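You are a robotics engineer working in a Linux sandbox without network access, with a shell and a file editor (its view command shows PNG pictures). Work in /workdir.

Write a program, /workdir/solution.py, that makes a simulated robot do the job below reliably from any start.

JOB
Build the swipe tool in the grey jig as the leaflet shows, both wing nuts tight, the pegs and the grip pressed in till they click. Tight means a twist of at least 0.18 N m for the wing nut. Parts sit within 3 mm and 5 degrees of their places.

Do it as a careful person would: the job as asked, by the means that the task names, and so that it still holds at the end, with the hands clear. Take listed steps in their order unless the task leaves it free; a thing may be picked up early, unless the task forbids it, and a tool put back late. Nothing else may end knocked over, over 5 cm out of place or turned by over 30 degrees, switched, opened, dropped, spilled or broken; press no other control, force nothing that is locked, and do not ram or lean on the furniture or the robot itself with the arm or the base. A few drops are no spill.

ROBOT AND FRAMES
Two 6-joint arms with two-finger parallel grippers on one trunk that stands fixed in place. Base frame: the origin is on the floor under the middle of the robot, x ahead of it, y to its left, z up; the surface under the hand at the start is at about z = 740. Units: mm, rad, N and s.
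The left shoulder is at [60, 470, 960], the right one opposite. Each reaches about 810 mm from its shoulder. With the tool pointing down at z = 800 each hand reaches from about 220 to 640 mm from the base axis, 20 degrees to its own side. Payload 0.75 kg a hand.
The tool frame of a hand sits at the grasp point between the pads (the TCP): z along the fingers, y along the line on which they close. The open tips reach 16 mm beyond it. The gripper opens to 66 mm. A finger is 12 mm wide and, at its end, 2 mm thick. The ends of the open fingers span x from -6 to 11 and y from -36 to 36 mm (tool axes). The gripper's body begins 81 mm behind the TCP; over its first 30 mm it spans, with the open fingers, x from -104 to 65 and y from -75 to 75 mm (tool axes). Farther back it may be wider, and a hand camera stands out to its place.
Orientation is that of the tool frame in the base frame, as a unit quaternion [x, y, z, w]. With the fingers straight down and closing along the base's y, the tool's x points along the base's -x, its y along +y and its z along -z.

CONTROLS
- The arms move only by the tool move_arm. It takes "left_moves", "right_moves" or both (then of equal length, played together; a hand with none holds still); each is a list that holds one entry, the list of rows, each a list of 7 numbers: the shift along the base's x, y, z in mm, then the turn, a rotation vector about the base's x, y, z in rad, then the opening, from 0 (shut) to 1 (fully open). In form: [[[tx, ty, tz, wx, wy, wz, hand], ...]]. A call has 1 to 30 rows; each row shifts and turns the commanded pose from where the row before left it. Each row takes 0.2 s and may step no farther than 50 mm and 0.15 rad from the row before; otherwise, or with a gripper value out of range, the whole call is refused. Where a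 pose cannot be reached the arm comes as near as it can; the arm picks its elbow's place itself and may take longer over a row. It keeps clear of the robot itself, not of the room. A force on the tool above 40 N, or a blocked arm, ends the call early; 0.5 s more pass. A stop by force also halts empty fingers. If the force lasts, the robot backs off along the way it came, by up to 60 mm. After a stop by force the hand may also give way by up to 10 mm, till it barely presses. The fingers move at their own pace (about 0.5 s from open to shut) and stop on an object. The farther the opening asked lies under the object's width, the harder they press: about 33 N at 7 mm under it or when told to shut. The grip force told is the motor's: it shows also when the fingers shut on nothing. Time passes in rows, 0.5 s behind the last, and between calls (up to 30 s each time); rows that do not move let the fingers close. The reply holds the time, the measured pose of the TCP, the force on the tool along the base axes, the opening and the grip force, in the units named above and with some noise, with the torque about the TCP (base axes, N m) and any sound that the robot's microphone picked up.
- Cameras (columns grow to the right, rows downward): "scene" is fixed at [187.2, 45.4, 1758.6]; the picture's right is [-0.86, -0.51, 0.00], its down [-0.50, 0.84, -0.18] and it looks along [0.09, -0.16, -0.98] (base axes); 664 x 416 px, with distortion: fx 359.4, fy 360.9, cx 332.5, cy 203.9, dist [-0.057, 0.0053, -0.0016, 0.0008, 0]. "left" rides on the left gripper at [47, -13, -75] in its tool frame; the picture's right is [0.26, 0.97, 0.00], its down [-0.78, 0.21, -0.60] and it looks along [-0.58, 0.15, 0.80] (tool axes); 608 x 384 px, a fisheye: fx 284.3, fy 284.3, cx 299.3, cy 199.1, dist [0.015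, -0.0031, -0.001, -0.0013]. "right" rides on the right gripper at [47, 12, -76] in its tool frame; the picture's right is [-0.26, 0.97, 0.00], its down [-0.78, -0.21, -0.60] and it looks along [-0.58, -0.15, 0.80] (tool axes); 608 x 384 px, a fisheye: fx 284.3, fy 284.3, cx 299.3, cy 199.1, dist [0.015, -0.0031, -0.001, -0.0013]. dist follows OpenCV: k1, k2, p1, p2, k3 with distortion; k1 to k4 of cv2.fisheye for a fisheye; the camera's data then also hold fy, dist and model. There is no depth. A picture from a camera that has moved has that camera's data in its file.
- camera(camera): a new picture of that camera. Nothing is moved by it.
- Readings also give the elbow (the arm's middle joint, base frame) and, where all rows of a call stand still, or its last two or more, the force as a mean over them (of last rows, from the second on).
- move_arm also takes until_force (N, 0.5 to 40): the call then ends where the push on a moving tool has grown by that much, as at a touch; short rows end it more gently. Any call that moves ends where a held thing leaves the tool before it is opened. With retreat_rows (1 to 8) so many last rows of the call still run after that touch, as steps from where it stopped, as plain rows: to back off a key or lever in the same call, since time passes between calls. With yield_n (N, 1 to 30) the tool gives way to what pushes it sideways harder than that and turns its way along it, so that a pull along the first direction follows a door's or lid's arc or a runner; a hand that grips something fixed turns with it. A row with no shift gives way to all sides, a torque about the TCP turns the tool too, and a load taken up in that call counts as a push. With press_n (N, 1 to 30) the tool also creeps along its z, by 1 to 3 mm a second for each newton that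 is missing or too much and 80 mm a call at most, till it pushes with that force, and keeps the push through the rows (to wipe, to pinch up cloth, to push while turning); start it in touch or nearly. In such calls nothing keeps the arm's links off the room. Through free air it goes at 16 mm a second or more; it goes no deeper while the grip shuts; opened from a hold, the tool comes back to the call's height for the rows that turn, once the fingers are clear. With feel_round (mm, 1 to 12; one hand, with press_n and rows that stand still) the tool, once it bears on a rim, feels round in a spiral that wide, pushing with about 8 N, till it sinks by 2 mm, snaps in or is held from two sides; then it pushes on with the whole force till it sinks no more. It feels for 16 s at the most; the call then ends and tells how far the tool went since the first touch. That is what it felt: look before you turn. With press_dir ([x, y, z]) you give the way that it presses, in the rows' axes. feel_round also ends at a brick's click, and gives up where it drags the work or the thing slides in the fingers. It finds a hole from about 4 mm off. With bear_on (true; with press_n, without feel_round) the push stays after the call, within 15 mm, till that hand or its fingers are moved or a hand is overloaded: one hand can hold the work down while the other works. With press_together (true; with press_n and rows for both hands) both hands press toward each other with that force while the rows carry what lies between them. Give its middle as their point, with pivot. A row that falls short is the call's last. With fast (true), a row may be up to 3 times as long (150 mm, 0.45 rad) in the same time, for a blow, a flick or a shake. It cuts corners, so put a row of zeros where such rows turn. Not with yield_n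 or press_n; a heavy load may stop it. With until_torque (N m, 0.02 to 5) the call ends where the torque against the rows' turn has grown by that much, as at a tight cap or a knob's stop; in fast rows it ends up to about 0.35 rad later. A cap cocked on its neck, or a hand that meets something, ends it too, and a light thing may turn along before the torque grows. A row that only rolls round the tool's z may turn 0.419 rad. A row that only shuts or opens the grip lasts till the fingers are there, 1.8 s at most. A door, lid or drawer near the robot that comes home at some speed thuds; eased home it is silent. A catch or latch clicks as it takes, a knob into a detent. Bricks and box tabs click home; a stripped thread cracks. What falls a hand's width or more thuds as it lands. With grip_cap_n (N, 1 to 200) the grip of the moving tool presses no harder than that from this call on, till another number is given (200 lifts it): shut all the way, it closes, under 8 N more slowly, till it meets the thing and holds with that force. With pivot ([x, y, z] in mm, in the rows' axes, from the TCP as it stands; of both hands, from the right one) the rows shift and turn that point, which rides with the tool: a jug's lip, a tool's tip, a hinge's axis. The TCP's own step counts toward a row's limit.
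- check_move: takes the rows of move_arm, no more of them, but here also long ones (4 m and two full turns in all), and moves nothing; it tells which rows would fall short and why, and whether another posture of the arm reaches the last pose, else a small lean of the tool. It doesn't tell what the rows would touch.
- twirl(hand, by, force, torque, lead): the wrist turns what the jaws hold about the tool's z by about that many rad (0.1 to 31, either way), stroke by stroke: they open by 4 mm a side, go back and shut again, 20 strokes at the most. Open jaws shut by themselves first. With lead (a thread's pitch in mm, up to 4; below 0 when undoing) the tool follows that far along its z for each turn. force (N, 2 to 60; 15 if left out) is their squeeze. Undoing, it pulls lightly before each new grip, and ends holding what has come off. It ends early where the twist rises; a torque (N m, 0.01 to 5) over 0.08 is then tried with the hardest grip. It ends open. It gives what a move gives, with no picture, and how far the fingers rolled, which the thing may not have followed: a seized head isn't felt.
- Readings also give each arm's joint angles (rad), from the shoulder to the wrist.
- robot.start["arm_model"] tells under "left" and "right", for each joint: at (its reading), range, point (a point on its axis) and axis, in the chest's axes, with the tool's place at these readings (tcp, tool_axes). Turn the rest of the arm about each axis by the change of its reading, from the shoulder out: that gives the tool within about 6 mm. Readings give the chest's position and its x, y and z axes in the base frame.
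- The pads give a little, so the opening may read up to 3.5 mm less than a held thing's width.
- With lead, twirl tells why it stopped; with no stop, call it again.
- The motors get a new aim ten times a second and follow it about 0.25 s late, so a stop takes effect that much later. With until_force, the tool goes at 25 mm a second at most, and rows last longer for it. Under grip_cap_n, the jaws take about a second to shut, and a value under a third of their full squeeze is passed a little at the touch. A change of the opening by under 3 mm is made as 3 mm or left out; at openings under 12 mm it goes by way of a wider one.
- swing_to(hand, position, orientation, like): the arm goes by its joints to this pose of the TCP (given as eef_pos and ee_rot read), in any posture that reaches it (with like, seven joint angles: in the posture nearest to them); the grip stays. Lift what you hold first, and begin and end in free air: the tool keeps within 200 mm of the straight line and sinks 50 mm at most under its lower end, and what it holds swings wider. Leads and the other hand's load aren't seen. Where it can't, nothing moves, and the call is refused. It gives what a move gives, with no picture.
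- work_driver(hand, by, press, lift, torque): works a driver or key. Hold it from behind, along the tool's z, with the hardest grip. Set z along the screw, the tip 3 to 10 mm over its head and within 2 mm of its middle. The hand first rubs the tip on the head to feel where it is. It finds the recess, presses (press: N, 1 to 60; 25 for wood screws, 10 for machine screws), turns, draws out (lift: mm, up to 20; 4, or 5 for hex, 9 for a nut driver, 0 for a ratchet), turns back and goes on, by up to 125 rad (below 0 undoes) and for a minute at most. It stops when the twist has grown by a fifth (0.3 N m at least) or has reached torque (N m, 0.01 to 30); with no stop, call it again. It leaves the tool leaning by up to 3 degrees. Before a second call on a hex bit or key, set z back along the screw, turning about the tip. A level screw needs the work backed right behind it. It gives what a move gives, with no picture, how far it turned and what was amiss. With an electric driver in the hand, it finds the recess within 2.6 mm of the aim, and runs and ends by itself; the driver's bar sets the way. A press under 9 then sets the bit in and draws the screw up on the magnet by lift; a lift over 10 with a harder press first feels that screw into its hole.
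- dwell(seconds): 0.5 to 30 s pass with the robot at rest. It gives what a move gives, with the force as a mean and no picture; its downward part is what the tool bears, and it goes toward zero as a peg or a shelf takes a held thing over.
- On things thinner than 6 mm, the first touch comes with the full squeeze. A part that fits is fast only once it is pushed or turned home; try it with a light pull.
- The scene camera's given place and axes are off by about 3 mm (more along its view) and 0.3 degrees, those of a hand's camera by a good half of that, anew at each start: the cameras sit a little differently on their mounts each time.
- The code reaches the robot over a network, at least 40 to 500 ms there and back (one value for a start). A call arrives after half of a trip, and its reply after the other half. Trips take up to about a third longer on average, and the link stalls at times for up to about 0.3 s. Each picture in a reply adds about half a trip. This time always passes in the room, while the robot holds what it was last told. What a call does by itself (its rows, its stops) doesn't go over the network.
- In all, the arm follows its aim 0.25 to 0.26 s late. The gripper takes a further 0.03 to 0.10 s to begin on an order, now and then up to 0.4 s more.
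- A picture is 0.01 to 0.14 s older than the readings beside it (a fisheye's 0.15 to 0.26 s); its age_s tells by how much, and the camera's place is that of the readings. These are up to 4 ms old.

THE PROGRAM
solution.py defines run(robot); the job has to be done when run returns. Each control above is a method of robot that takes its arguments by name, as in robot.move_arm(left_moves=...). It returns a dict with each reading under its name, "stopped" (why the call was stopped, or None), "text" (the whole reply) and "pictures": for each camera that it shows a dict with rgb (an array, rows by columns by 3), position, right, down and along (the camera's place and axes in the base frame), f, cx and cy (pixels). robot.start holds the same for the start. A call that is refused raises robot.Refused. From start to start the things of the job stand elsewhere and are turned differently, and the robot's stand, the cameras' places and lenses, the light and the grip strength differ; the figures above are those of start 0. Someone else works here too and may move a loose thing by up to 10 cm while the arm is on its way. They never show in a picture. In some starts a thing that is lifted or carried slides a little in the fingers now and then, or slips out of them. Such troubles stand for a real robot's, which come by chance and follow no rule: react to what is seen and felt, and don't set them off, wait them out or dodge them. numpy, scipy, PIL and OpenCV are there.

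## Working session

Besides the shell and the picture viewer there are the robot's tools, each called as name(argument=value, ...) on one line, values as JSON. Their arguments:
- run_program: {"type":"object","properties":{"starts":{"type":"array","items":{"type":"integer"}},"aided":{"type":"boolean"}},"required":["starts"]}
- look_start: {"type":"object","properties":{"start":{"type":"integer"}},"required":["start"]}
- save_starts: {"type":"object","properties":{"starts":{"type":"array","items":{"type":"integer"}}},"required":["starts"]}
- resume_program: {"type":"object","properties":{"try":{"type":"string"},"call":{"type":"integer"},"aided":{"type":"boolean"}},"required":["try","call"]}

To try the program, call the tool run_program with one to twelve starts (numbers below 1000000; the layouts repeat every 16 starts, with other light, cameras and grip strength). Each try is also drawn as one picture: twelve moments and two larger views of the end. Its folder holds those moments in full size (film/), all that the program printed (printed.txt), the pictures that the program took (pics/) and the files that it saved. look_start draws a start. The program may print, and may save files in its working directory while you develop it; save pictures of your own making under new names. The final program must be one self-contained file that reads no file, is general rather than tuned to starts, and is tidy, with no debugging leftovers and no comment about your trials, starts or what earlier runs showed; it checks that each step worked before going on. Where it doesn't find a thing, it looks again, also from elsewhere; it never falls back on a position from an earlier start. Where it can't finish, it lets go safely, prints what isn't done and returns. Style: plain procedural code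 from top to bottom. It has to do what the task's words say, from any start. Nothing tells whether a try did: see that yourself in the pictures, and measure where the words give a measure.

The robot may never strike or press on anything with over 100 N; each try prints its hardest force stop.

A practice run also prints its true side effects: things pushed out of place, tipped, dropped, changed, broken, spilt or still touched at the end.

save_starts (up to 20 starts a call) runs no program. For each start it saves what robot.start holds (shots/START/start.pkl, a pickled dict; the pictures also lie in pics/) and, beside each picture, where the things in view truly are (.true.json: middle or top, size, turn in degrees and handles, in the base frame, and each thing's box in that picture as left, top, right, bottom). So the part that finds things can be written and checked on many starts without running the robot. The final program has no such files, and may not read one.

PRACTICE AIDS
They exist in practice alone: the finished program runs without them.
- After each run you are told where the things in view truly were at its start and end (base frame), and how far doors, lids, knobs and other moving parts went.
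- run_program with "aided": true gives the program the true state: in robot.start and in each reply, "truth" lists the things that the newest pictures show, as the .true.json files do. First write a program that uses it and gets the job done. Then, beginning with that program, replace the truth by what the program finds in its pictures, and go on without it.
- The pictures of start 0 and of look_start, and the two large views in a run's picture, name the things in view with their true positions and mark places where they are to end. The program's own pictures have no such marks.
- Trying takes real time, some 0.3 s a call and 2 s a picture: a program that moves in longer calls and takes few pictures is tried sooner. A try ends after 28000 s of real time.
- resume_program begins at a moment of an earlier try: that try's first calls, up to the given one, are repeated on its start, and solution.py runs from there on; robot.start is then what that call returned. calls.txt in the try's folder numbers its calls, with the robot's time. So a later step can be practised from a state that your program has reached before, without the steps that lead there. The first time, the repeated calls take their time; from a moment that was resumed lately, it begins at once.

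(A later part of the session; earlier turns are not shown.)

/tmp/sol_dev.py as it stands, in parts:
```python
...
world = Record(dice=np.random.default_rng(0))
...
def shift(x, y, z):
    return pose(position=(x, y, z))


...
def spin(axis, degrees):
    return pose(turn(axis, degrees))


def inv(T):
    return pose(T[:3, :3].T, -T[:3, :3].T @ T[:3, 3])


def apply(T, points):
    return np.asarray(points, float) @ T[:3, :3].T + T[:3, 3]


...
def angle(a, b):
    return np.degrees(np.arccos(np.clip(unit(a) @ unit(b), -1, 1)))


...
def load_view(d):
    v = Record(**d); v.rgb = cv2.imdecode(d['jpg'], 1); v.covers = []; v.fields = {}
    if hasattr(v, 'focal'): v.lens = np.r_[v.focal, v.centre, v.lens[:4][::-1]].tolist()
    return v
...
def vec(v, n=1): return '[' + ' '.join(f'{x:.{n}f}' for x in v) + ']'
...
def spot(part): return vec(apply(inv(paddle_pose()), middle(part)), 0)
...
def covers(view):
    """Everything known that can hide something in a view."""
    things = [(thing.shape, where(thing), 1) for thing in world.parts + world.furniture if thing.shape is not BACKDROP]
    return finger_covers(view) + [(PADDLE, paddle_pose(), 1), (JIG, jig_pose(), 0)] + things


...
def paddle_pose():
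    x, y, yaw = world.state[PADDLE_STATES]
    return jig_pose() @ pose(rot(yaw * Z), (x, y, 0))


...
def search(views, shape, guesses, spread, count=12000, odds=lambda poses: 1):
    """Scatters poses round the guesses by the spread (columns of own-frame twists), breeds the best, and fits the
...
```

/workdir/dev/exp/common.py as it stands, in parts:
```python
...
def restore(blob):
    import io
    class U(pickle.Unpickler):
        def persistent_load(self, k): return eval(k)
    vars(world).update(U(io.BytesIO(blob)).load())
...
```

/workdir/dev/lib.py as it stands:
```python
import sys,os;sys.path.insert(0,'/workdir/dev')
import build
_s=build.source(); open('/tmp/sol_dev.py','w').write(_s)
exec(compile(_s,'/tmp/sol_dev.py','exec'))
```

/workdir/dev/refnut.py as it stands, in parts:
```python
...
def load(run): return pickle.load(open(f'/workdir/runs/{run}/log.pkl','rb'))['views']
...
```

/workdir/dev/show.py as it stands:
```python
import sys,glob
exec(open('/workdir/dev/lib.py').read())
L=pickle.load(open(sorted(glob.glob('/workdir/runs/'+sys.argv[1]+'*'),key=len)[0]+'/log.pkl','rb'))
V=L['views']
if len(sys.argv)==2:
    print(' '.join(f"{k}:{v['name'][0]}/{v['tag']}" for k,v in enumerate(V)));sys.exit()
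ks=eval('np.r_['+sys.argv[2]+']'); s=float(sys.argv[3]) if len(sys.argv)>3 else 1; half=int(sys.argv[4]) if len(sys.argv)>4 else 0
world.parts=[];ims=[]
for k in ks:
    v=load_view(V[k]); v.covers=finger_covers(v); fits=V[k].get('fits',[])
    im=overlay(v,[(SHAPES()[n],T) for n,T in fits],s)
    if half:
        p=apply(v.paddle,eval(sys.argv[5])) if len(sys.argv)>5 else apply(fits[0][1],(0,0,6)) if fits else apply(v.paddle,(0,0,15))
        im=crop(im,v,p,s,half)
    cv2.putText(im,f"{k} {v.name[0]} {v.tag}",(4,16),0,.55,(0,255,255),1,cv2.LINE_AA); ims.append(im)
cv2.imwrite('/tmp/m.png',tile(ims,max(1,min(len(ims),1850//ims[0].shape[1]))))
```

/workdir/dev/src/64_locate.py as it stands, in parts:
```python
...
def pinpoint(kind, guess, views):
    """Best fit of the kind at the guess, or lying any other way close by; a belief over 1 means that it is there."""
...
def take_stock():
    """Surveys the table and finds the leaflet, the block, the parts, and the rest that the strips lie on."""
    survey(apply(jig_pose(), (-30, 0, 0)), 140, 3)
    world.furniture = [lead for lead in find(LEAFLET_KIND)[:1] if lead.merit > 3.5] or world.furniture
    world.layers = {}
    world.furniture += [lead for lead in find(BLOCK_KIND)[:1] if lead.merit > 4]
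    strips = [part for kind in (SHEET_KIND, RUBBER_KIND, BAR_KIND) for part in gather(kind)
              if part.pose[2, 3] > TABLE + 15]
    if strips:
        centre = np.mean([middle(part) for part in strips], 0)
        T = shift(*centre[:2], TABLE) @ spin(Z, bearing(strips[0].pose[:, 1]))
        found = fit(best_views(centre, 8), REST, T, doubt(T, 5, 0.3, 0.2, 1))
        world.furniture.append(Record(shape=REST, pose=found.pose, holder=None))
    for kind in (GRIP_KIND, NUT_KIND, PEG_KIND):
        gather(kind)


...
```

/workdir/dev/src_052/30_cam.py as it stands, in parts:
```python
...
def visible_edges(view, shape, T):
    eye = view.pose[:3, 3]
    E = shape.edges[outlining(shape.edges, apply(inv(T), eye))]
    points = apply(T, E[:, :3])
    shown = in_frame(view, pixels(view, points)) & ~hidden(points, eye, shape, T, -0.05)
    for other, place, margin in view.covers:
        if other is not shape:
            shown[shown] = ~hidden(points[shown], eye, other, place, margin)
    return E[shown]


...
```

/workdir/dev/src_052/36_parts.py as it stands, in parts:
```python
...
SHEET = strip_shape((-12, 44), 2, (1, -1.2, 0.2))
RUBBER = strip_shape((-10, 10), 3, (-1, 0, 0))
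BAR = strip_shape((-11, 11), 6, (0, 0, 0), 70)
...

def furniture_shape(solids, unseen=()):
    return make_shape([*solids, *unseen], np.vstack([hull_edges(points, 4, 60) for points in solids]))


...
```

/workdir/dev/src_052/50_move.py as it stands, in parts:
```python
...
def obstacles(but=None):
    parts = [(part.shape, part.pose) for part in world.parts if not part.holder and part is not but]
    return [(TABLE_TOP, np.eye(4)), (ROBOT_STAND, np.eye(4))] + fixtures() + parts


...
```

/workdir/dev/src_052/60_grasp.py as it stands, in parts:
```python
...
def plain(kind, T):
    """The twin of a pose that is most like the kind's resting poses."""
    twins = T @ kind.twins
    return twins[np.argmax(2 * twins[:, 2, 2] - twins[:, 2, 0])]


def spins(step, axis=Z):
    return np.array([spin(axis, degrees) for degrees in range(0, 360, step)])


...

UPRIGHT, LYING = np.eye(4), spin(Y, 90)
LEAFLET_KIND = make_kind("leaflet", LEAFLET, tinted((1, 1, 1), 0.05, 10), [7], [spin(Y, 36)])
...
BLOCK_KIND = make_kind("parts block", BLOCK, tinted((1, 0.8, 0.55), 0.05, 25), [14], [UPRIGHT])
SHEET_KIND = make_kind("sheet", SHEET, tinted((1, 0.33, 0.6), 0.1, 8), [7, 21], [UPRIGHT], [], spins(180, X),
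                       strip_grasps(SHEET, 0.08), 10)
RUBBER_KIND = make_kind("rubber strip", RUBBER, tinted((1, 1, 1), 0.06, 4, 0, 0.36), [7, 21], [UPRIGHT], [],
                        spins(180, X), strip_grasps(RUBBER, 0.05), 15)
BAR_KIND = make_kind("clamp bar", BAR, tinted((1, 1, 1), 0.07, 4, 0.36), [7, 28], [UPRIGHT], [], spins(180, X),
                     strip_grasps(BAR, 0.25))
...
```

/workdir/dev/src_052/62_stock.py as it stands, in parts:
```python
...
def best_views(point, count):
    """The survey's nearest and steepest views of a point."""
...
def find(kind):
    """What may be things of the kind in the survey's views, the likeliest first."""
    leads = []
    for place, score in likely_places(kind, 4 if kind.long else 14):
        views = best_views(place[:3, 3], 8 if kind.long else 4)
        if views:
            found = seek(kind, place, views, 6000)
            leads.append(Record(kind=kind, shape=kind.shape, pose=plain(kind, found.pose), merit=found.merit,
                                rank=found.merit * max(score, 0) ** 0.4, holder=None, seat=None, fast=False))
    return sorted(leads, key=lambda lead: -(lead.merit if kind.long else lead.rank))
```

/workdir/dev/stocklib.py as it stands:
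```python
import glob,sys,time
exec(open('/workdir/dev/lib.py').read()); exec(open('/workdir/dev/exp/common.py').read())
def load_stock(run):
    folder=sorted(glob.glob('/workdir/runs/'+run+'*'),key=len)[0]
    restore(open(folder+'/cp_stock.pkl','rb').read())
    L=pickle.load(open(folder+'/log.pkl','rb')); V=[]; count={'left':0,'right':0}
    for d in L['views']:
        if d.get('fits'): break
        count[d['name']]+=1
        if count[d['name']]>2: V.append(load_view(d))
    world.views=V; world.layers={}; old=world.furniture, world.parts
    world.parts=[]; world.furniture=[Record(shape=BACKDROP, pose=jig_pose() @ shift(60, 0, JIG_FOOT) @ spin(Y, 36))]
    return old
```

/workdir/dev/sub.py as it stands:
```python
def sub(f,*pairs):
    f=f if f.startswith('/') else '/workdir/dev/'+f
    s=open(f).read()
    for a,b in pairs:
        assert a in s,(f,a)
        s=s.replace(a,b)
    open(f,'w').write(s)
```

```bash
cd /workdir; for r in runs/051_start*; do echo $r; grep -E "DROP|thumb|drawn|at top|== (sheet|rubber|clamp)|Trying|plan|width" $r/debug.txt | cut -c1-130 | head -70; done
```

```text
runs/051_start177
#177 v82 == sheet [-110 269 0] loose  
#177 v82 plan l cost 0.9  lean 10>10 at [16 -0 1] final
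   width 55.4 of 56.0
DROP sheet [3.7 -3.1 0.0]
Trying again: test drop.
#227 v99 == sheet [58 2 -13] loose  
#227 v99 thumb l cost 40.2 lean 35 q2 1.11
   at top [-0.8 -0.2 -1.9]
   drawn [-1 180 0] [-2 180 -1] [11 -2 -9]
Trying again: no hand could take the sheet where it lay.
#282 v115 == sheet [64 90 -14] loose  
#282 v115 plan l cost 13.6  lean 19>15 at [16 1 6] final
   width 55.4 of 56.0
#353 v126 == sheet [17 1 1] engaged h 3.6 
#359 v129 == rubber strip [-105 209 0] loose  
#359 v129 plan l cost 0.6  lean 5>5 at [-0 -0 0] final
   width 19.4 of 20.0
DROP rubber strip [15.7 7.1 0.0]
Trying again: test drop.
Trying again: a rubber strip is nowhere to be seen.
Trying again: a rubber strip is nowhere to be seen.
Trying again: a rubber strip is nowhere to be seen.
Trying again: a rubber strip is nowhere to be seen.
Trying again: a rubber strip is nowhere to be seen.
Trying again: a rubber strip is nowhere to be seen.
Trying again: a rubber strip is nowhere to be seen.
Trying again: a rubber strip is nowhere to be seen.
Trying again: a rubber strip is nowhere to be seen.
Trying again: a rubber strip is nowhere to be seen.
Trying again: a rubber strip is nowhere to be seen.
runs/051_start179
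#174 v81 == sheet [-12 265 -0] loose  
#174 v81 plan l cost 1.5  lean 35>35 at [16 1 2] final
   width 55.5 of 56.0
DROP sheet [-9.5 -9.5 0.0]
Trying again: test drop.
#229 v98 == sheet [64 -2 -13] loose  
#236 v101 plan l cost 16.1  lean 45>45 at [16 44 7] final
   width 0.0 of 56.0
Trying again: the fingers have not got the sheet properly.
#255 v105 == sheet [64 -2 -13] loose  
#263 v108 plan l cost 19.5  lean 45>45 at [16 44 7] final
   width 0.0 of 56.0
Trying again: the fingers have not got the sheet properly.
#291 v115 == sheet [65 -2 -14] loose  
#291 v115 plan r cost 31.5 loose lean 40>40 at [15 -57 9] stage [-90 -0 1]
   width 0.0 of 53.6
Trying again: the fingers have not got the sheet properly.
#337 v131 == sheet [79 5 -14] loose  
#344 v134 plan l cost 12.0  lean 48>50 at [16 19 7] final
   width 0.0 of 56.0
Trying again: the fingers have not got the sheet properly.
#366 v138 == sheet [79 6 -20] loose  
#366 v138 thumb r cost 46.2 lean 35 q2 0.68
   at top [0.5 0.7 1.4]
   drawn [1 -100 0] [2 -97 4] [13 11 -9]
Trying again: no hand could take the sheet where it lay.
#396 v142 == sheet [82 -23 -21] loose  
Trying again: no hand gets at the sheet.
#405 v145 == sheet [81 -23 -20] loose  
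#405 v145 thumb r cost 46.3 lean 30 q2 0.73
   at top [0.4 0.1 1.5]
   drawn [0 -80 0] [1 -74 6] [13 11 -5]
Trying again: no hand could take the sheet where it lay.
#431 v149 == sheet [87 -79 -20] loose  
#431 v149 thumb r cost 45.4 lean 35 q2 0.57
   at top [1.2 1.4 1.4]
   drawn [-10 -17 0] [-9 -12 6] [14 15 -4]
Trying again: no hand could take the sheet where it lay.
#456 v153 == sheet [80 -91 -19] loose  
#456 v153 plan r cost 18.5 loose lean 30>30 at [16 -3 6] stage [-90 -0 1]
Trying again: stopped in row 5 (right hand): the held thing left the tool.
#502 v169 == sheet [108 -85 -20] loose  
#502 v169 thumb r cost 14.9 lean 30 q2 0.75
   at top [0.6 0.5 1.5]
   drawn [-35 -20 0] [-31 -18 6] [11 9 -4]
Trying again: no hand could take the sheet where it lay.
#553 v185 == sheet [83 -100 -20] loose  
#553 v185 plan r cost 11.8  lean 20>20 at [16 -2 6] final
   width 55.5 of 56.0
#596 v193 == sheet [16 -1 1] engaged h 5.0 
#604 v196 == rubber strip [-8 204 0] loose  
#604 v196 plan l cost 1.2  lean 30>30 at [0 -0 2] final
   width 19.4 of 20.0
DROP rubber strip [9.5 -15.1 0.0]
Trying again: test drop.
#660 v213 == rubber strip [54 -21 -20] loose  
#660 v213 plan r cost 37.1 loose lean 10>10 at [-0 -52 6] stage [-89 0 2]
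   width 19.4 of 18.2
#697 v217 == rubber strip [-91 -0 2] loose  
#697 v217 plan r cost 3.6  lean 25>25 at [-0 38 1] final
   width 19.8 of 20.0
#739 v225 == rubber strip [0 1 3] engaged h 1.9 
#746 v228 == clamp bar [-4 153 2] loose  
#746 v228 plan l cost 1.1  lean 30>30 at [-0 1 2] final
   width 20.9 of 22.0
DROP clamp bar [15.4 1.0 0.0]
Trying again: test drop.
#828 v260 == clamp bar [-35 121 -16] loose  
Trying again: no hand gets at the clamp bar.
Trying again: a clamp bar is nowhere to be seen.
runs/051_start180
#201 v94 == sheet [-72 288 1] loose  
#201 v94 plan l cost 5.7  lean 40>40 at [16 1 2] stage [-90 -0 1]
   width 55.4 of 56.0
#229 v99 == sheet [-87 -1 1] loose  
#229 v99 plan r cost 1.7  lean 25>25 at [16 -0 1] final
   width 55.4 of 56.0
DROP sheet [-0.0 19.6 0.0]
Trying again: test drop.
#281 v116 == sheet [48 26 -7] loose  
#281 v116 plan r cost 10.8  lean 35>40 at [16 -5 7] final
   width 0.0 of 56.0
Trying again: the fingers have not got the sheet properly.
Trying again: stopped in row 3 (right hand): the force on the tool passed its limit at 55 N (the readings are from after the stop)
#299 v120 == sheet [46 38 -6] loose  
#299 v120 plan r cost 4.9  lean 33>40 at [16 11 2] final
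   width 55.4 of 56.0
#335 v128 == sheet [16 -1 2] engaged h 6.2 
#342 v131 == rubber strip [-83 229 1] loose  
#342 v131 plan l cost 19.5  lean 30>30 at [0 -26 2] stage [-90 0 2]
   width 19.5 of 20.0
#377 v136 == rubber strip [-87 -1 1] loose  
#377 v136 plan r cost 2.2  lean 15>15 at [-0 26 1] final
   width 19.6 of 20.0
DROP rubber strip [10.9 -4.8 0.0]
Trying again: test drop.
#404 v141 == rubber strip [14 -6 4] loose  
#404 v141 plan r cost 27.8 loose lean 20>20 at [1 1 4] stage [-90 0 3]
   width 19.2 of 18.4
#433 v145 == rubber strip [-93 0 2] loose  
#433 v145 plan r cost 7.0  lean 20>20 at [0 -2 6] final
   width 19.2 of 20.0
#486 v153 == rubber strip [-1 0 4] engaged h 2.6 
#494 v156 == clamp bar [-95 178 2] loose  
#494 v156 plan l cost 21.8  lean 10>10 at [0 0 5] stage [-100 62 -6]
   width 20.9 of 22.0
#526 v161 == clamp bar [-99 61 -6] loose  
#526 v161 plan r cost 8.3  lean 15>15 at [0 1 6] final
   width 20.9 of 22.0
DROP clamp bar [15.9 19.8 0.0]
Trying again: test drop.
#556 v169 == clamp bar [-17 18 6] loose  
#556 v169 plan r cost 5.0  lean 41>30 at [0 2 7] final
   width 20.8 of 22.0
#612 v177 == clamp bar [-1 -1 8] engaged h 5.3 
runs/051_start186
#140 v66 plan r cost 2.5  lean 25>25 at [0 0 14] final
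   width 12.4 of 14
#172 v71 == sheet [-96 281 -0] loose  
#172 v71 plan l cost 2.8  lean 45>45 at [16 1 2] final
   width 55.5 of 56.0
DROP sheet [-1.2 -12.1 0.0]
Trying again: test drop.
#228 v88 == sheet [58 -37 -13] loose  
#228 v88 thumb r cost 45.4 lean 35 q2 0.69
   at top [2.1 -0.4 1.0]
   drawn [-1 -180 0] [-2 -178 -2] [12 4 -8]
Trying again: no hand could take the sheet where it lay.
#255 v92 == sheet [58 -37 -13] loose  
#255 v92 thumb r cost 45.4 lean 35 q2 0.69
   at top [1.7 -0.6 1.4]
   drawn [-1 -180 0] [-0 -179 -2] [13 4 -9]
Trying again: no hand could take the sheet where it lay.
#290 v96 == sheet [57 -37 -13] loose  
#290 v96 thumb r cost 45.1 lean 35 q2 0.67
   at top [0.1 0.4 -2.1]
   drawn [-1 -180 0] [1 -178 4] [13 4 -9]
Trying again: no hand could take the sheet where it lay.
#326 v100 == sheet [58 -50 -14] loose  
#326 v100 thumb r cost 44.7 lean 35 q2 0.73
   at top [0.6 -0.2 -2.4]
   drawn [-1 -180 0] [1 -179 4] [12 5 -8]
Trying again: no hand could take the sheet where it lay.
#357 v104 == sheet [62 -69 -13] loose  
#357 v104 plan r cost 33.7 loose lean 50>50 at [15 -56 5] stage [-90 0 7]
   width 28.8 of 53.3
#423 v120 == sheet [77 -67 -20] loose  
#423 v120 thumb r cost 15.5 lean 35 q2 0.60
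   at top [0.3 0.4 1.2]
   drawn [-1 -160 0] [0 -151 4] [10 8 -7]
Trying again: no hand could take the sheet where it lay.
#477 v136 == sheet [82 -164 -19] loose  
#477 v136 plan r cost 20.8  lean 40>40 at [16 -17 7] final
   width 55.5 of 56.0
#522 v144 == sheet [16 -1 1] engaged h 4.0 
#528 v147 == rubber strip [-82 223 -0] loose  
#528 v147 plan l cost 1.5  lean 35>35 at [0 0 2] final
   width 19.2 of 20.0
DROP rubber strip [10.1 3.5 0.0]
Trying again: test drop.
Trying again: a rubber strip is nowhere to be seen.
Trying again: a rubber strip is nowhere to be seen.
Trying again: a rubber strip is nowhere to be seen.
Trying again: a rubber strip is nowhere to be seen.
Trying again: a rubber strip is nowhere to be seen.
Trying again: a rubber strip is nowhere to be seen.
Trying again: a rubber strip is nowhere to be seen.
Trying again: a rubber strip is nowhere to be seen.
Trying again: a rubber strip is nowhere to be seen.
Trying again: a rubber strip is nowhere to be seen.
Trying again: a rubber strip is nowhere to be seen.
```

```bash
cd /workdir; for r in 177 186; do grep -A14 "DROP rubber" runs/051_start$r/debug.txt | cut -c1-170; done; grep -A22 "DROP clamp" runs/051_start179/debug.txt | cut -c1-170; diff -r dev/src_049 dev/src | grep -c '^[<>]'; for r in runs/050*; do echo $r; grep -E "DROP|Trying" $r/debug.txt | grep -v "test drop" | cut -c1-60 | uniq -c | tr '\n' ';'; done
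```

```text
DROP rubber strip [15.7 7.1 0.0]
Trying again: test drop.
== checkpoint c376 call 376 t=845.8 cpu=138
#383 v134 locate rubber strip l [17 5 1] n 3 belief 0.07 (0.05 0.9 0.14) moved [-2 0 0] tilt 13 true[6 -0 1] tilt 18
#409 v146 locate rubber strip l [22 16 1] n 3 belief 2.85 (0.34 5.4 0.95) moved [0 -11 0] tilt 18 true[-1 -0 0] tilt 18
#471 v176 locate rubber strip l [22 24 2] n 3 belief 2.70 (0.34 5.1 0.98) moved [0 -19 0] tilt 18 true[-1 -1 0] tilt 18
Trying again: a rubber strip is nowhere to be seen.
== checkpoint c474 call 474 t=1030.2 cpu=156
#536 v206 locate rubber strip l [23 48 -3] n 3 belief 2.39 (0.32 4.5 0.89) moved [-2 -43 5] tilt 19 true[-1 -0 0] tilt 18
Trying again: a rubber strip is nowhere to be seen.
== checkpoint c539 call 539 t=1143.0 cpu=167
#601 v236 locate rubber strip l [22 25 1] n 3 belief 2.73 (0.35 5.2 0.95) moved [0 -21 0] tilt 18 true[-1 -0 0] tilt 18
Trying again: a rubber strip is nowhere to be seen.
== checkpoint c604 call 604 t=1253.2 cpu=176
#666 v266 locate rubber strip l [22 26 2] n 3 belief 2.76 (0.34 5.2 0.95) moved [-0 -21 0] tilt 18 true[-1 -0 0] tilt 18
DROP rubber strip [10.1 3.5 0.0]
Trying again: test drop.
== checkpoint c547 call 547 t=1243.3 cpu=157
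#554 v152 locate rubber strip l [11 3 1] n 3 belief 0.00 (0.37 2.5 0.00) moved [-36 -8 -6] tilt 21 true[55 6 2] tilt 156
#580 v164 locate rubber strip l [31 2 -3] n 3 belief 1.00 (0.35 1.9 0.75) moved [0 -0 0] tilt 24 true[-1 -0 0] tilt 156
#586 v167 locate rubber strip l [31 2 -3] n 6 belief 0.81 (0.32 2.2 0.75) moved [0 -0 -0] tilt 24 true[-1 -0 0] tilt 156
#592 v170 locate rubber strip l [30 2 -1] n 3 belief 0.88 (0.32 1.7 0.81) moved [1 -0 -2] tilt 25 true[-1 -1 0] tilt 156
#598 v173 locate rubber strip l [30 2 -1] n 6 belief 0.70 (0.29 1.9 0.72) moved [1 -0 -2] tilt 25 true[-1 -1 0] tilt 156
#604 v176 locate rubber strip l [31 2 -3] n 3 belief 0.94 (0.33 1.8 0.82) moved [-0 -0 -0] tilt 25 true[-1 -0 0] tilt 156
#610 v179 locate rubber strip l [31 2 -3] n 6 belief 0.72 (0.29 1.9 0.72) moved [-0 -0 -0] tilt 25 true[-1 -0 0] tilt 156
#617 v182 locate rubber strip r [27 -38 -2] n 3 belief 0.51 (0.12 1.0 0.46) moved [3 22 -2] tilt 22 true[0 18 1] tilt 156
#678 v212 locate rubber strip l [31 2 -3] n 3 belief 0.93 (0.31 1.8 0.80) moved [-0 0 0] tilt 25 true[-1 -0 0] tilt 156
#684 v215 locate rubber strip l [31 2 -3] n 6 belief 0.33 (0.14 2.2 0.31) moved [-3 -7 3] tilt 33 true[1 6 -3] tilt 156
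#690 v218 locate rubber strip l [31 2 -3] n 3 belief 0.88 (0.30 1.7 0.67) moved [-0 0 0] tilt 25 true[-1 -0 0] tilt 156
#696 v221 locate rubber strip l [31 2 -3] n 6 belief 0.77 (0.29 2.1 0.72) moved [-0 0 0] tilt 25 true[-1 -1 0] tilt 156
DROP clamp bar [15.4 1.0 0.0]
Trying again: test drop.
== checkpoint c764 call 764 t=1913.8 cpu=201
#772 v233 locate clamp bar r [13 1 1] n 3 belief 0.75 (0.09 1.5 0.48) moved [-47 -5 2] tilt 2 true[54 5 3] tilt 19
#798 v245 locate clamp bar l [-31 123 -19] n 3 belief 0.97 (0.12 2.8 0.52) moved [-0 2 1] tilt 13 true[52 -125 23] tilt 19
#804 v248 locate clamp bar l [-31 123 -19] n 6 belief 1.01 (0.14 3.7 0.53) moved [-5 -2 3] tilt 18 true[56 -121 22] tilt 19
#810 v251 locate clamp bar l [-71 123 -20] n 3 belief 0.96 (0.12 3.0 0.52) moved [21 0 10] tilt 11 true[70 -123 16] tilt 19
#816 v254 locate clamp bar l [-71 123 -20] n 6 belief 0.80 (0.11 3.6 0.48) moved [32 -0 9] tilt 7 true[60 -123 17] tilt 19
#822 v257 locate clamp bar l [-8 123 -17] n 3 belief 0.80 (0.10 2.3 0.51) moved [9 -0 7] tilt 12 true[20 -123 16] tilt 19
#828 v260 locate clamp bar l [-8 123 -17] n 6 belief 1.02 (0.12 3.8 0.55) moved [-32 -0 8] tilt 14 true[61 -123 15] tilt 19
#828 v260 == clamp bar [-35 121 -16] loose  
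Trying again: no hand gets at the clamp bar.
== checkpoint c831 call 831 t=2091.5 cpu=222
#837 v263 locate clamp bar l [-35 121 -16] n 3 belief 0.94 (0.13 2.9 0.51) moved [14 4 -2] tilt 12 true[42 -125 24] tilt 19
#843 v266 locate clamp bar l [-35 121 -16] n 6 belief 0.87 (0.10 3.6 0.52) moved [9 2 6] tilt 14 true[47 -123 16] tilt 19
#868 v278 locate clamp bar r [-242 -1 -3] n 3 belief 0.58 (0.07 1.8 0.50) moved [-3 5 -1] tilt 23 true[266 -3 10] tilt 19
#875 v281 locate clamp bar l [-238 23 4] n 3 belief 0.37 (0.08 1.9 0.32) moved [-1 -13 7] tilt 24 true[259 -9 -5] tilt 19
#881 v284 locate clamp bar l [-238 48 -1] n 3 belief 0.44 (0.11 2.7 0.35) moved [-31 4 -4] tilt 21 true[290 -51 10] tilt 19
#887 v287 locate clamp bar l [-239 97 -1] n 3 belief 0.57 (0.13 3.4 0.40) moved [-15 -1 -21] tilt 15 true[274 -95 28] tilt 19
#951 v317 locate clamp bar r [-242 -132 9] n 3 belief 0.63 (0.08 1.9 0.48) moved [-2 5 -1] tilt 19 true[263 129 -3] tilt 19
#958 v320 locate clamp bar r [-243 -97 7] n 3 belief 0.65 (0.08 1.9 0.50) moved [1 -2 2] tilt 20 true[262 101 -2] tilt 19
#965 v323 locate clamp bar r [-244 -100 6] n 3 belief 0.61 (0.07 1.8 0.50) moved [-0 4 -1] tilt 25 true[263 97 1] tilt 19
Trying again: a clamp bar is nowhere to be seen.
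272
runs/050_start160
      1 DROP sheet [-11.6 14.9 0.0];      1 DROP rubber strip [-17.0 31.7 0.0];      1 DROP clamp bar [-8.9 13.0 0.0];      1 DROP first wing nut [-0.4 -8.5 0.0];      1 Trying again: stopped in row 7 (right hand): the held thing ;      1 DROP second wing nut [-24.1 -17.7 -0.0];      1 Trying again: the fingers have not got the wing nut properly;      1 DROP first peg [-7.7 10.4 -0.0];      1 DROP second peg [-8.3 -23.5 -0.0];      1 DROP grip [6.1 -5.3 0.0];runs/050_start161
      1 DROP sheet [-1.0 -0.1 -0.0];      6 Trying again: no hand can take the sheet where it lies.;      1 DROP rubber strip [1.8 5.0 0.0];      1 DROP clamp bar [-20.6 18.9 0.0];      3 Trying again: the fingers have not got the clamp bar properl;      1 Trying again: stopped in row 2 (left hand): the held thing l;      1 DROP first wing nut [-18.7 -6.7 0.0];      1 Trying again: the fingers have not got the wing nut properly;      1 DROP second wing nut [-17.4 1.2 -0.0];      1 DROP first peg [-10.3 1.5 -0.0];      1 DROP second peg [-11.4 -26.8 -0.0];      1 DROP grip [5.1 -14.5 0.0];runs/050_start163
      1 DROP sheet [-9.2 32.5 0.0];      6 Trying again: no hand can take the sheet where it lies.;      1 DROP rubber strip [-6.0 20.6 -0.0];      1 DROP clamp bar [-4.5 8.4 -0.0];      1 DROP first wing nut [-21.1 -14.7 -0.0];      1 DROP second wing nut [-15.8 0.1 -0.0];      1 Trying again: stopped in row 14 (left hand): the held thing ;      1 Trying again: the wing nut has slid in the fingers.;      1 DROP first peg [-28.9 13.2 -0.0];      1 DROP second peg [-9.3 -15.8 -0.0];      2 Trying again: the peg has slid in the fingers.;      1 Trying again: stopped in row 4 (right hand): the held thing ;      1 DROP grip [2.8 -23.1 0.0];runs/050_start170
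      1 DROP sheet [-14.7 19.3 -0.0];      6 Trying again: no hand can take the sheet where it lies.;      1 DROP rubber strip [-5.6 33.4 0.0];      1 DROP clamp bar [1.9 12.3 0.0];      6 Trying again: no hand can take the clamp bar where it lies.;      1 Trying again: stopped in row 11 (right hand): the held thing;      1 DROP first wing nut [-22.2 -18.8 0.0];      1 Trying again: the fingers have not got the wing nut properly;      1 DROP second wing nut [-8.3 4.7 -0.0];      1 DROP first peg [-16.8 8.9 -0.0];      1 DROP second peg [-22.1 -3.5 -0.0];      1 DROP grip [-8.4 0.9 0.0];
```

```bash
cd /workdir/dev; python3 show.py 051_start179 "231,232,233" 1; cp /tmp/m.png /tmp/m1.png; python3 show.py 051_start186 "150,151,152,162,163,164" 1; python3 -c "
import cv2,numpy as np
cv2.imwrite('/tmp/m.png',np.vstack([cv2.imread('/tmp/m1.png'),cv2.imread('/tmp/m.png')]))"; ls ../runs/051_start179 ../runs/051_start186 | tr '\n' ' '; cat cases.py | head -50; cat caselib.py
```

```text
../runs/051_start179: calls.txt cp_c1045.pkl cp_c1126.pkl cp_c1222.pkl cp_c1302.pkl cp_c1382.pkl cp_c1460.pkl cp_c1519.pkl cp_c1601.pkl cp_c167.pkl cp_c1680.pkl cp_c194.pkl cp_c247.pkl cp_c277.pkl cp_c303.pkl cp_c358.pkl cp_c389.pkl cp_c399.pkl cp_c424.pkl cp_c448.pkl cp_c470.pkl cp_c522.pkl cp_c589.pkl cp_c596.pkl cp_c625.pkl cp_c690.pkl cp_c731.pkl cp_c739.pkl cp_c764.pkl cp_c831.pkl cp_c968.pkl cp_s0.pkl cp_s1.pkl cp_stock.pkl debug.txt film film.png log.pkl pics printed.txt solution.py  ../runs/051_start186: calls.txt cp_c1008.pkl cp_c1110.pkl cp_c1201.pkl cp_c1286.pkl cp_c134.pkl cp_c1383.pkl cp_c1485.pkl cp_c1581.pkl cp_c164.pkl cp_c1683.pkl cp_c191.pkl cp_c247.pkl cp_c282.pkl cp_c318.pkl cp_c349.pkl cp_c387.pkl cp_c444.pkl cp_c514.pkl cp_c522.pkl cp_c547.pkl cp_c718.pkl cp_c803.pkl cp_c906.pkl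 cp_s0.pkl cp_stock.pkl debug.txt film film.png log.pkl pics printed.txt solution.py """Builds /tmp/cases.pkl: triples of close-ups with the truth at that time."""
exec(open('/workdir/dev/lib.py').read())
exec(open('/workdir/dev/exp/common.py').read())
import glob
out=[]
for f in sorted(glob.glob('/workdir/runs/02[5-9]*/log.pkl')+glob.glob('/workdir/runs/0[3-9]*/log.pkl')):
    L=pickle.load(open(f,'rb')); V=L['views']; run=f.split('/')[-2]
    if not V or not L.get('things') or not any('truth' in t['reply'] for t in L['trace']): continue
    world.state=L['state']; M=truth_map(L['things'],jig_pose())
    k=0
    while k+2<len(V):
        g=V[k:k+3]; fs=[v.get('fits',[]) for v in g]
        if all(len(x)==1 for x in fs) and all(np.allclose(x[0][1],fs[0][0][1]) for x in fs) and fs[0][0][0] in ('guide peg','wing nut','teal grip'):
            seen={}
            for t in L['things']:
                if t['name'] in ('leaflet','parts block','strip rest'): seen[t['name']]=t
            now=[]
            for v in g:
                c=min(v['call'],len(L['trace'])-1) if v is not g[2] else None
                if c is None: continue
                for t in L['trace'][c]['reply'].get('truth',[]):
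                    if t['name'] in seen or t['name'] in ('leaflet','parts block','strip rest'): seen[t['name']]=t
                    elif 'yaw' in t and t['name'] in KINDS and not any(u['name']==t['name'] and np.linalg.norm(np.subtract(u['centre'],t['centre']))<5 for u in now): now.append(t)
            out.append(dict(run=run,k=k,name=fs[0][0][0],fit=fs[0][0][1],views=g,state=L['state'],arms=L['arms'],M=M,things=list(seen.values())+now))
            k+=3
        else: k+=1
pickle.dump(out,open('/tmp/cases.pkl','wb'))
import collections; print(collections.Counter(c['name'] for c in out))
exec(open('/workdir/dev/lib.py').read())
exec(open('/workdir/dev/exp/common.py').read())
CASES=pickle.load(open('/tmp/cases.pkl','rb'))
def load_case(c):
    """Sets the world; returns views, kind, and the true poses of that kind (nearest to the logged fit first)."""
    world.state=c['state']; world.arms=[Record(**a,held=None) for a in c['arms']]; world.jig_found=True; world.parts=[]; world.furniture=[]
    globals()['TABLE']=jig_pose()[2,3]+JIG_FOOT; kind=KINDS[c['name']]; M=c['M']; true=[]
    globals()['TABLE_TOP']=make_shape([box((-2000,2000),(-2000,2000),(TABLE-500,TABLE))])
    for t in c['things']:
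        T=M@pose(turn(Z,t['yaw']+90),(*t['centre'][:2],740))
        if t['name']=='leaflet': world.furniture.append(Record(shape=LEAFLET,pose=T@shift(-96,0,0)@spin(Y,36)))
        elif t['name']=='parts block': world.furniture.append(Record(shape=BLOCK,pose=T))
        elif t['name']=='strip rest': world.furniture.append(Record(shape=REST,pose=T))
        else:
            part=Record(kind=KINDS[t['name']],shape=KINDS[t['name']].shape,pose=truth_pose(t,M),holder=None,seat=None)
            if part.kind is kind and np.linalg.norm(apply(part.pose,kind.middle)-apply(c['fit'],kind.middle))<14: true.append(part.pose)
            else: world.parts.append(part)
    for x in world.furniture: x.holder=None
    V=[load_view(d) for d in c['views']]
    for v in V: v.covers=covers(v)
    return V,kind,(true+[None])[0]
```

View /tmp/m.png

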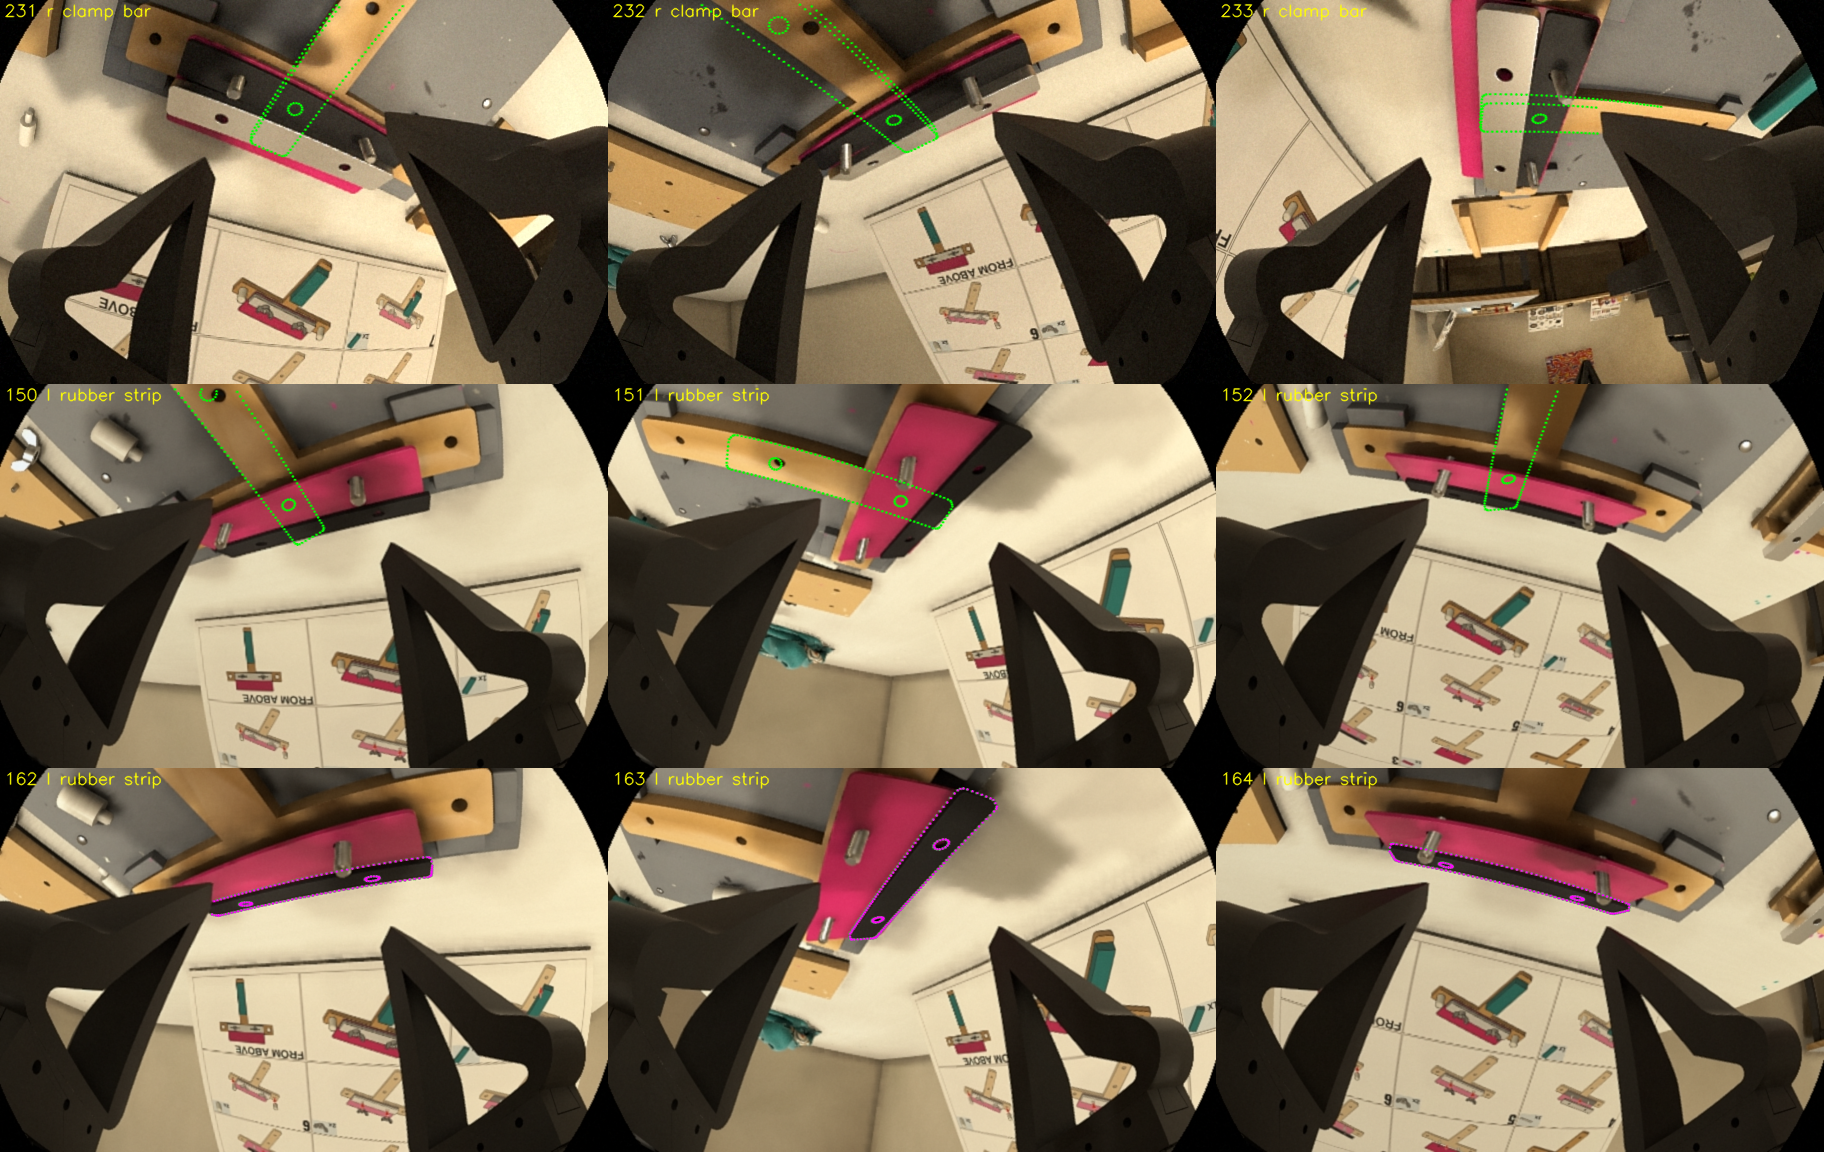

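```bash
cd /workdir/dev; cat > /tmp/e1.py <<'E'
from sub import sub
sub('src/62_stock.py',("views = best_views(place[:3, 3], 8 if kind.long else 4)","views = best_views(place[:3, 3], 20 if kind is LEAFLET_KIND else 8 if kind.long else 4)"))
sub('src/64_locate.py',("if lead.merit > 3.5]","if lead.merit > 2.2]"))
sub('src/30_cam.py',("        if other is not shape:\n","        if other is not shape and not gives_way(other, shape):\n"))
sub('src/36_parts.py',('''def furniture_shape(''','''def gives_way(shape, load):
    """The loose sheet sags under a strip, so it is then not where it was seen."""
    return shape is SHEET and load in (RUBBER, BAR)


def furniture_shape('''))
sub('src/50_move.py',('''    parts = [(part.shape, part.pose) for part in world.parts if not part.holder and part is not but]
''','''    parts = [(part.shape, part.pose) for part in world.parts
             if not (part.holder or part is but or but and gives_way(part.shape, but.shape))]
'''))
sub('src/60_grasp.py',('UPRIGHT, LYING = np.eye(4), spin(Y, 90)','UPRIGHT, LYING, LEANING = np.eye(4), spin(Y, 90), [spin(Y, tip) for tip in (-20, 20, -45, 45)]'),
('[7, 21], [UPRIGHT], [], spins(180, X),','[7, 21], [UPRIGHT], LEANING[:2], spins(180, X),'),
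('[7, 21], [UPRIGHT], [],\n','[7, 21], [UPRIGHT], LEANING,\n'),
('[7, 28], [UPRIGHT], [], spins','[7, 28], [UPRIGHT], LEANING, spins'))
E
PYTHONPATH=. python3 /tmp/e1.py
cat > /tmp/a6.py <<'E'
exec(open('/workdir/dev/stocklib.py').read())
for run,cp,kind,k0,guess,hunts in eval(sys.argv[1]):
    f=f'/workdir/runs/051_start{run}/'; restore(open(f+f'cp_{cp}.pkl','rb').read()); L=pickle.load(open(f+'log.pkl','rb'))['views']
    world.parts=[p for p in world.parts if p.kind is not kind]
    for a in world.arms: a.held=None
    V=[load_view(d) for d in L[k0:k0+3]]
    for v in V: v.covers=covers(v)
    for rep in range(4):
        t=time.time(); b=pinpoint(kind,paddle_pose()@shift(*guess),V); print(run,kind.name,vec(apply(inv(paddle_pose())@b.pose,kind.middle),0),f'belief {b.belief:.2f} ({b.match:.2f} {b.merit:.1f} {b.share:.2f}) tilt {angle(plain(kind,b.pose)[:3,2],Z):.0f} {time.time()-t:.1f}s',flush=True)
    for a,b in hunts:
        world.views=[load_view(d) for d in L[a:b]]; world.layers={}
        print('  leads',[(spot(l),round(l.merit,1)) for l in find(kind)],flush=True)
E
python3 /tmp/a6.py "[(179,'c764',BAR_KIND,231,(13,1,-2),[(234,243),(288,315)])]" > /tmp/o1 & python3 /tmp/a6.py "[(186,'c547',RUBBER_KIND,150,(11,3,0),[(153,162)]),(177,'c376',RUBBER_KIND,132,(17,5,0),[(135,144)])]" > /tmp/o2; wait; cat /tmp/o1 /tmp/o2
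```

```text
179 clamp bar [20 1 5] belief 2.60 (0.34 8.2 0.85) tilt 18 1.4s
179 clamp bar [20 1 5] belief 2.65 (0.34 8.3 0.86) tilt 18 1.1s
179 clamp bar [20 1 5] belief 2.63 (0.34 8.2 0.86) tilt 18 1.1s
179 clamp bar [20 1 5] belief 2.63 (0.34 8.3 0.86) tilt 18 1.5s
  leads [('[20 1 6]', np.float64(10.7)), ('[-27 124 -17]', np.float64(3.1)), ('[-81 123 -18]', np.float64(3.1)), ('[-11 123 -15]', np.float64(2.0))]
  leads [('[20 1 6]', np.float64(7.3)), ('[-243 -122 6]', np.float64(3.8)), ('[-243 -98 7]', np.float64(3.1)), ('[-246 -90 -2]', np.float64(3.0))]
186 rubber strip [11 0 0] belief 0.02 (0.19 3.3 0.07) tilt 10 1.3s
186 rubber strip [11 -0 0] belief 0.02 (0.18 3.3 0.07) tilt 13 1.0s
186 rubber strip [11 -0 0] belief 0.02 (0.18 3.2 0.07) tilt 10 1.0s
186 rubber strip [11 -1 0] belief 0.01 (0.19 3.3 0.05) tilt 12 1.1s
  leads [('[31 2 -3]', np.float64(10.7)), ('[31 2 -3]', np.float64(10.5)), ('[31 2 -3]', np.float64(10.1)), ('[29 -24 -2]', np.float64(6.2))]
177 rubber strip [22 5 2] belief 2.98 (0.36 7.4 0.97) tilt 17 1.7s
177 rubber strip [22 5 2] belief 2.97 (0.36 7.3 0.98) tilt 17 0.9s
177 rubber strip [22 5 2] belief 2.98 (0.36 7.3 0.98) tilt 17 1.2s
177 rubber strip [22 5 2] belief 2.98 (0.36 7.3 0.97) tilt 17 1.1s
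  leads [('[22 5 2]', np.float64(9.6)), ('[21 5 2]', np.float64(9.0)), ('[22 5 2]', np.float64(7.8)), ('[22 27 2]', np.float64(4.7))]
```

```bash
cd /workdir; python3 - <<'E'
import glob,re,numpy as np,collections
D=collections.defaultdict(lambda:([],[]))
for f in glob.glob('runs/04[6-9]*/debug.txt')+glob.glob('runs/05*/debug.txt'):
    for l in open(f):
        m=re.search(r'locate (.*?) [lr] \[.*n (\d) belief ([\d.]+).*true\[(.*?)\]',l)
        if m:
            d=np.linalg.norm([float(x) for x in m[4].split()]); b=float(m[3])
            if m[2]=='3' and 0.75<b<1.4: continue
            if d<5: D[m[1]][0].append((b,f[5:8]+'/'+f.split('start')[1][:3]))
            elif d>10: D[m[1]][1].append((b,f[5:8]+'/'+f.split('start')[1][:3]))
for k,(t,f) in D.items():
    t=[x for x in t if not(k=='rubber strip' and x[1]=='051/186')]
    print(k,len(t),'true lowest',sorted(t)[:7],'\n    ',len(f),'false highest',sorted(f)[::-1][:7])
E
```

```text
sheet 98 true lowest [(1.2, '051/179'), (1.46, '051/179'), (1.52, '051/179'), (1.56, '051/179'), (1.94, '046/137'), (1.94, '051/180'), (1.95, '051/179')] 
     14 false highest [(0.76, '050/163'), (0.73, '051/179'), (0.44, '051/180'), (0.39, '051/179'), (0.29, '050/160'), (0.28, '051/179'), (0.25, '051/186')]
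rubber strip 73 true lowest [(2.22, '050/160'), (2.31, '050/160'), (2.37, '049/159'), (2.39, '051/177'), (2.4, '046/135'), (2.45, '051/177'), (2.45, '051/177')] 
     18 false highest [(0.59, '051/186'), (0.54, '051/186'), (0.53, '051/186'), (0.51, '051/186'), (0.51, '051/186'), (0.41, '051/186'), (0.35, '051/179')]
clamp bar 63 true lowest [(1.85, '050/163'), (2.02, '050/160'), (2.14, '046/137'), (2.19, '046/135'), (2.2, '050/161'), (2.2, '051/180'), (2.22, '051/180')] 
     43 false highest [(1.02, '051/179'), (1.01, '051/179'), (0.98, '051/179'), (0.93, '051/179'), (0.87, '051/179'), (0.82, '051/179'), (0.8, '051/179')]
grip 64 true lowest [(1.5, '049/152'), (1.79, '046/137'), (1.8, '050/163'), (1.99, '046/135'), (1.99, '050/160'), (2.07, '050/160'), (2.1, '048/130')] 
     12 false highest [(0.43, '055/200'), (0.31, '055/200'), (0.27, '055/200'), (0.26, '050/160'), (0.22, '055/200'), (0.2, '050/163'), (0.09, '050/160')]
wing nut 187 true lowest [(0.23, '050/161'), (1.17, '050/160'), (1.41, '050/160'), (1.42, '050/160'), (1.42, '050/160'), (1.43, '050/161'), (1.44, '050/161')] 
     63 false highest [(0.67, '051/177'), (0.66, '049/152'), (0.64, '049/157'), (0.6, '051/179'), (0.57, '046/135'), (0.55, '051/179'), (0.55, '050/170')]
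peg 222 true lowest [(0.96, '051/180'), (1.13, '048/130'), (1.38, '055/200'), (1.39, '047/130'), (1.42, '046/135'), (1.42, '048/130'), (1.43, '046/135')] 
     45 false highest [(1.07, '047/130'), (0.99, '051/180'), (0.98, '055/200'), (0.94, '048/130'), (0.88, '047/130'), (0.86, '046/134'), (0.73, '047/130')]
```

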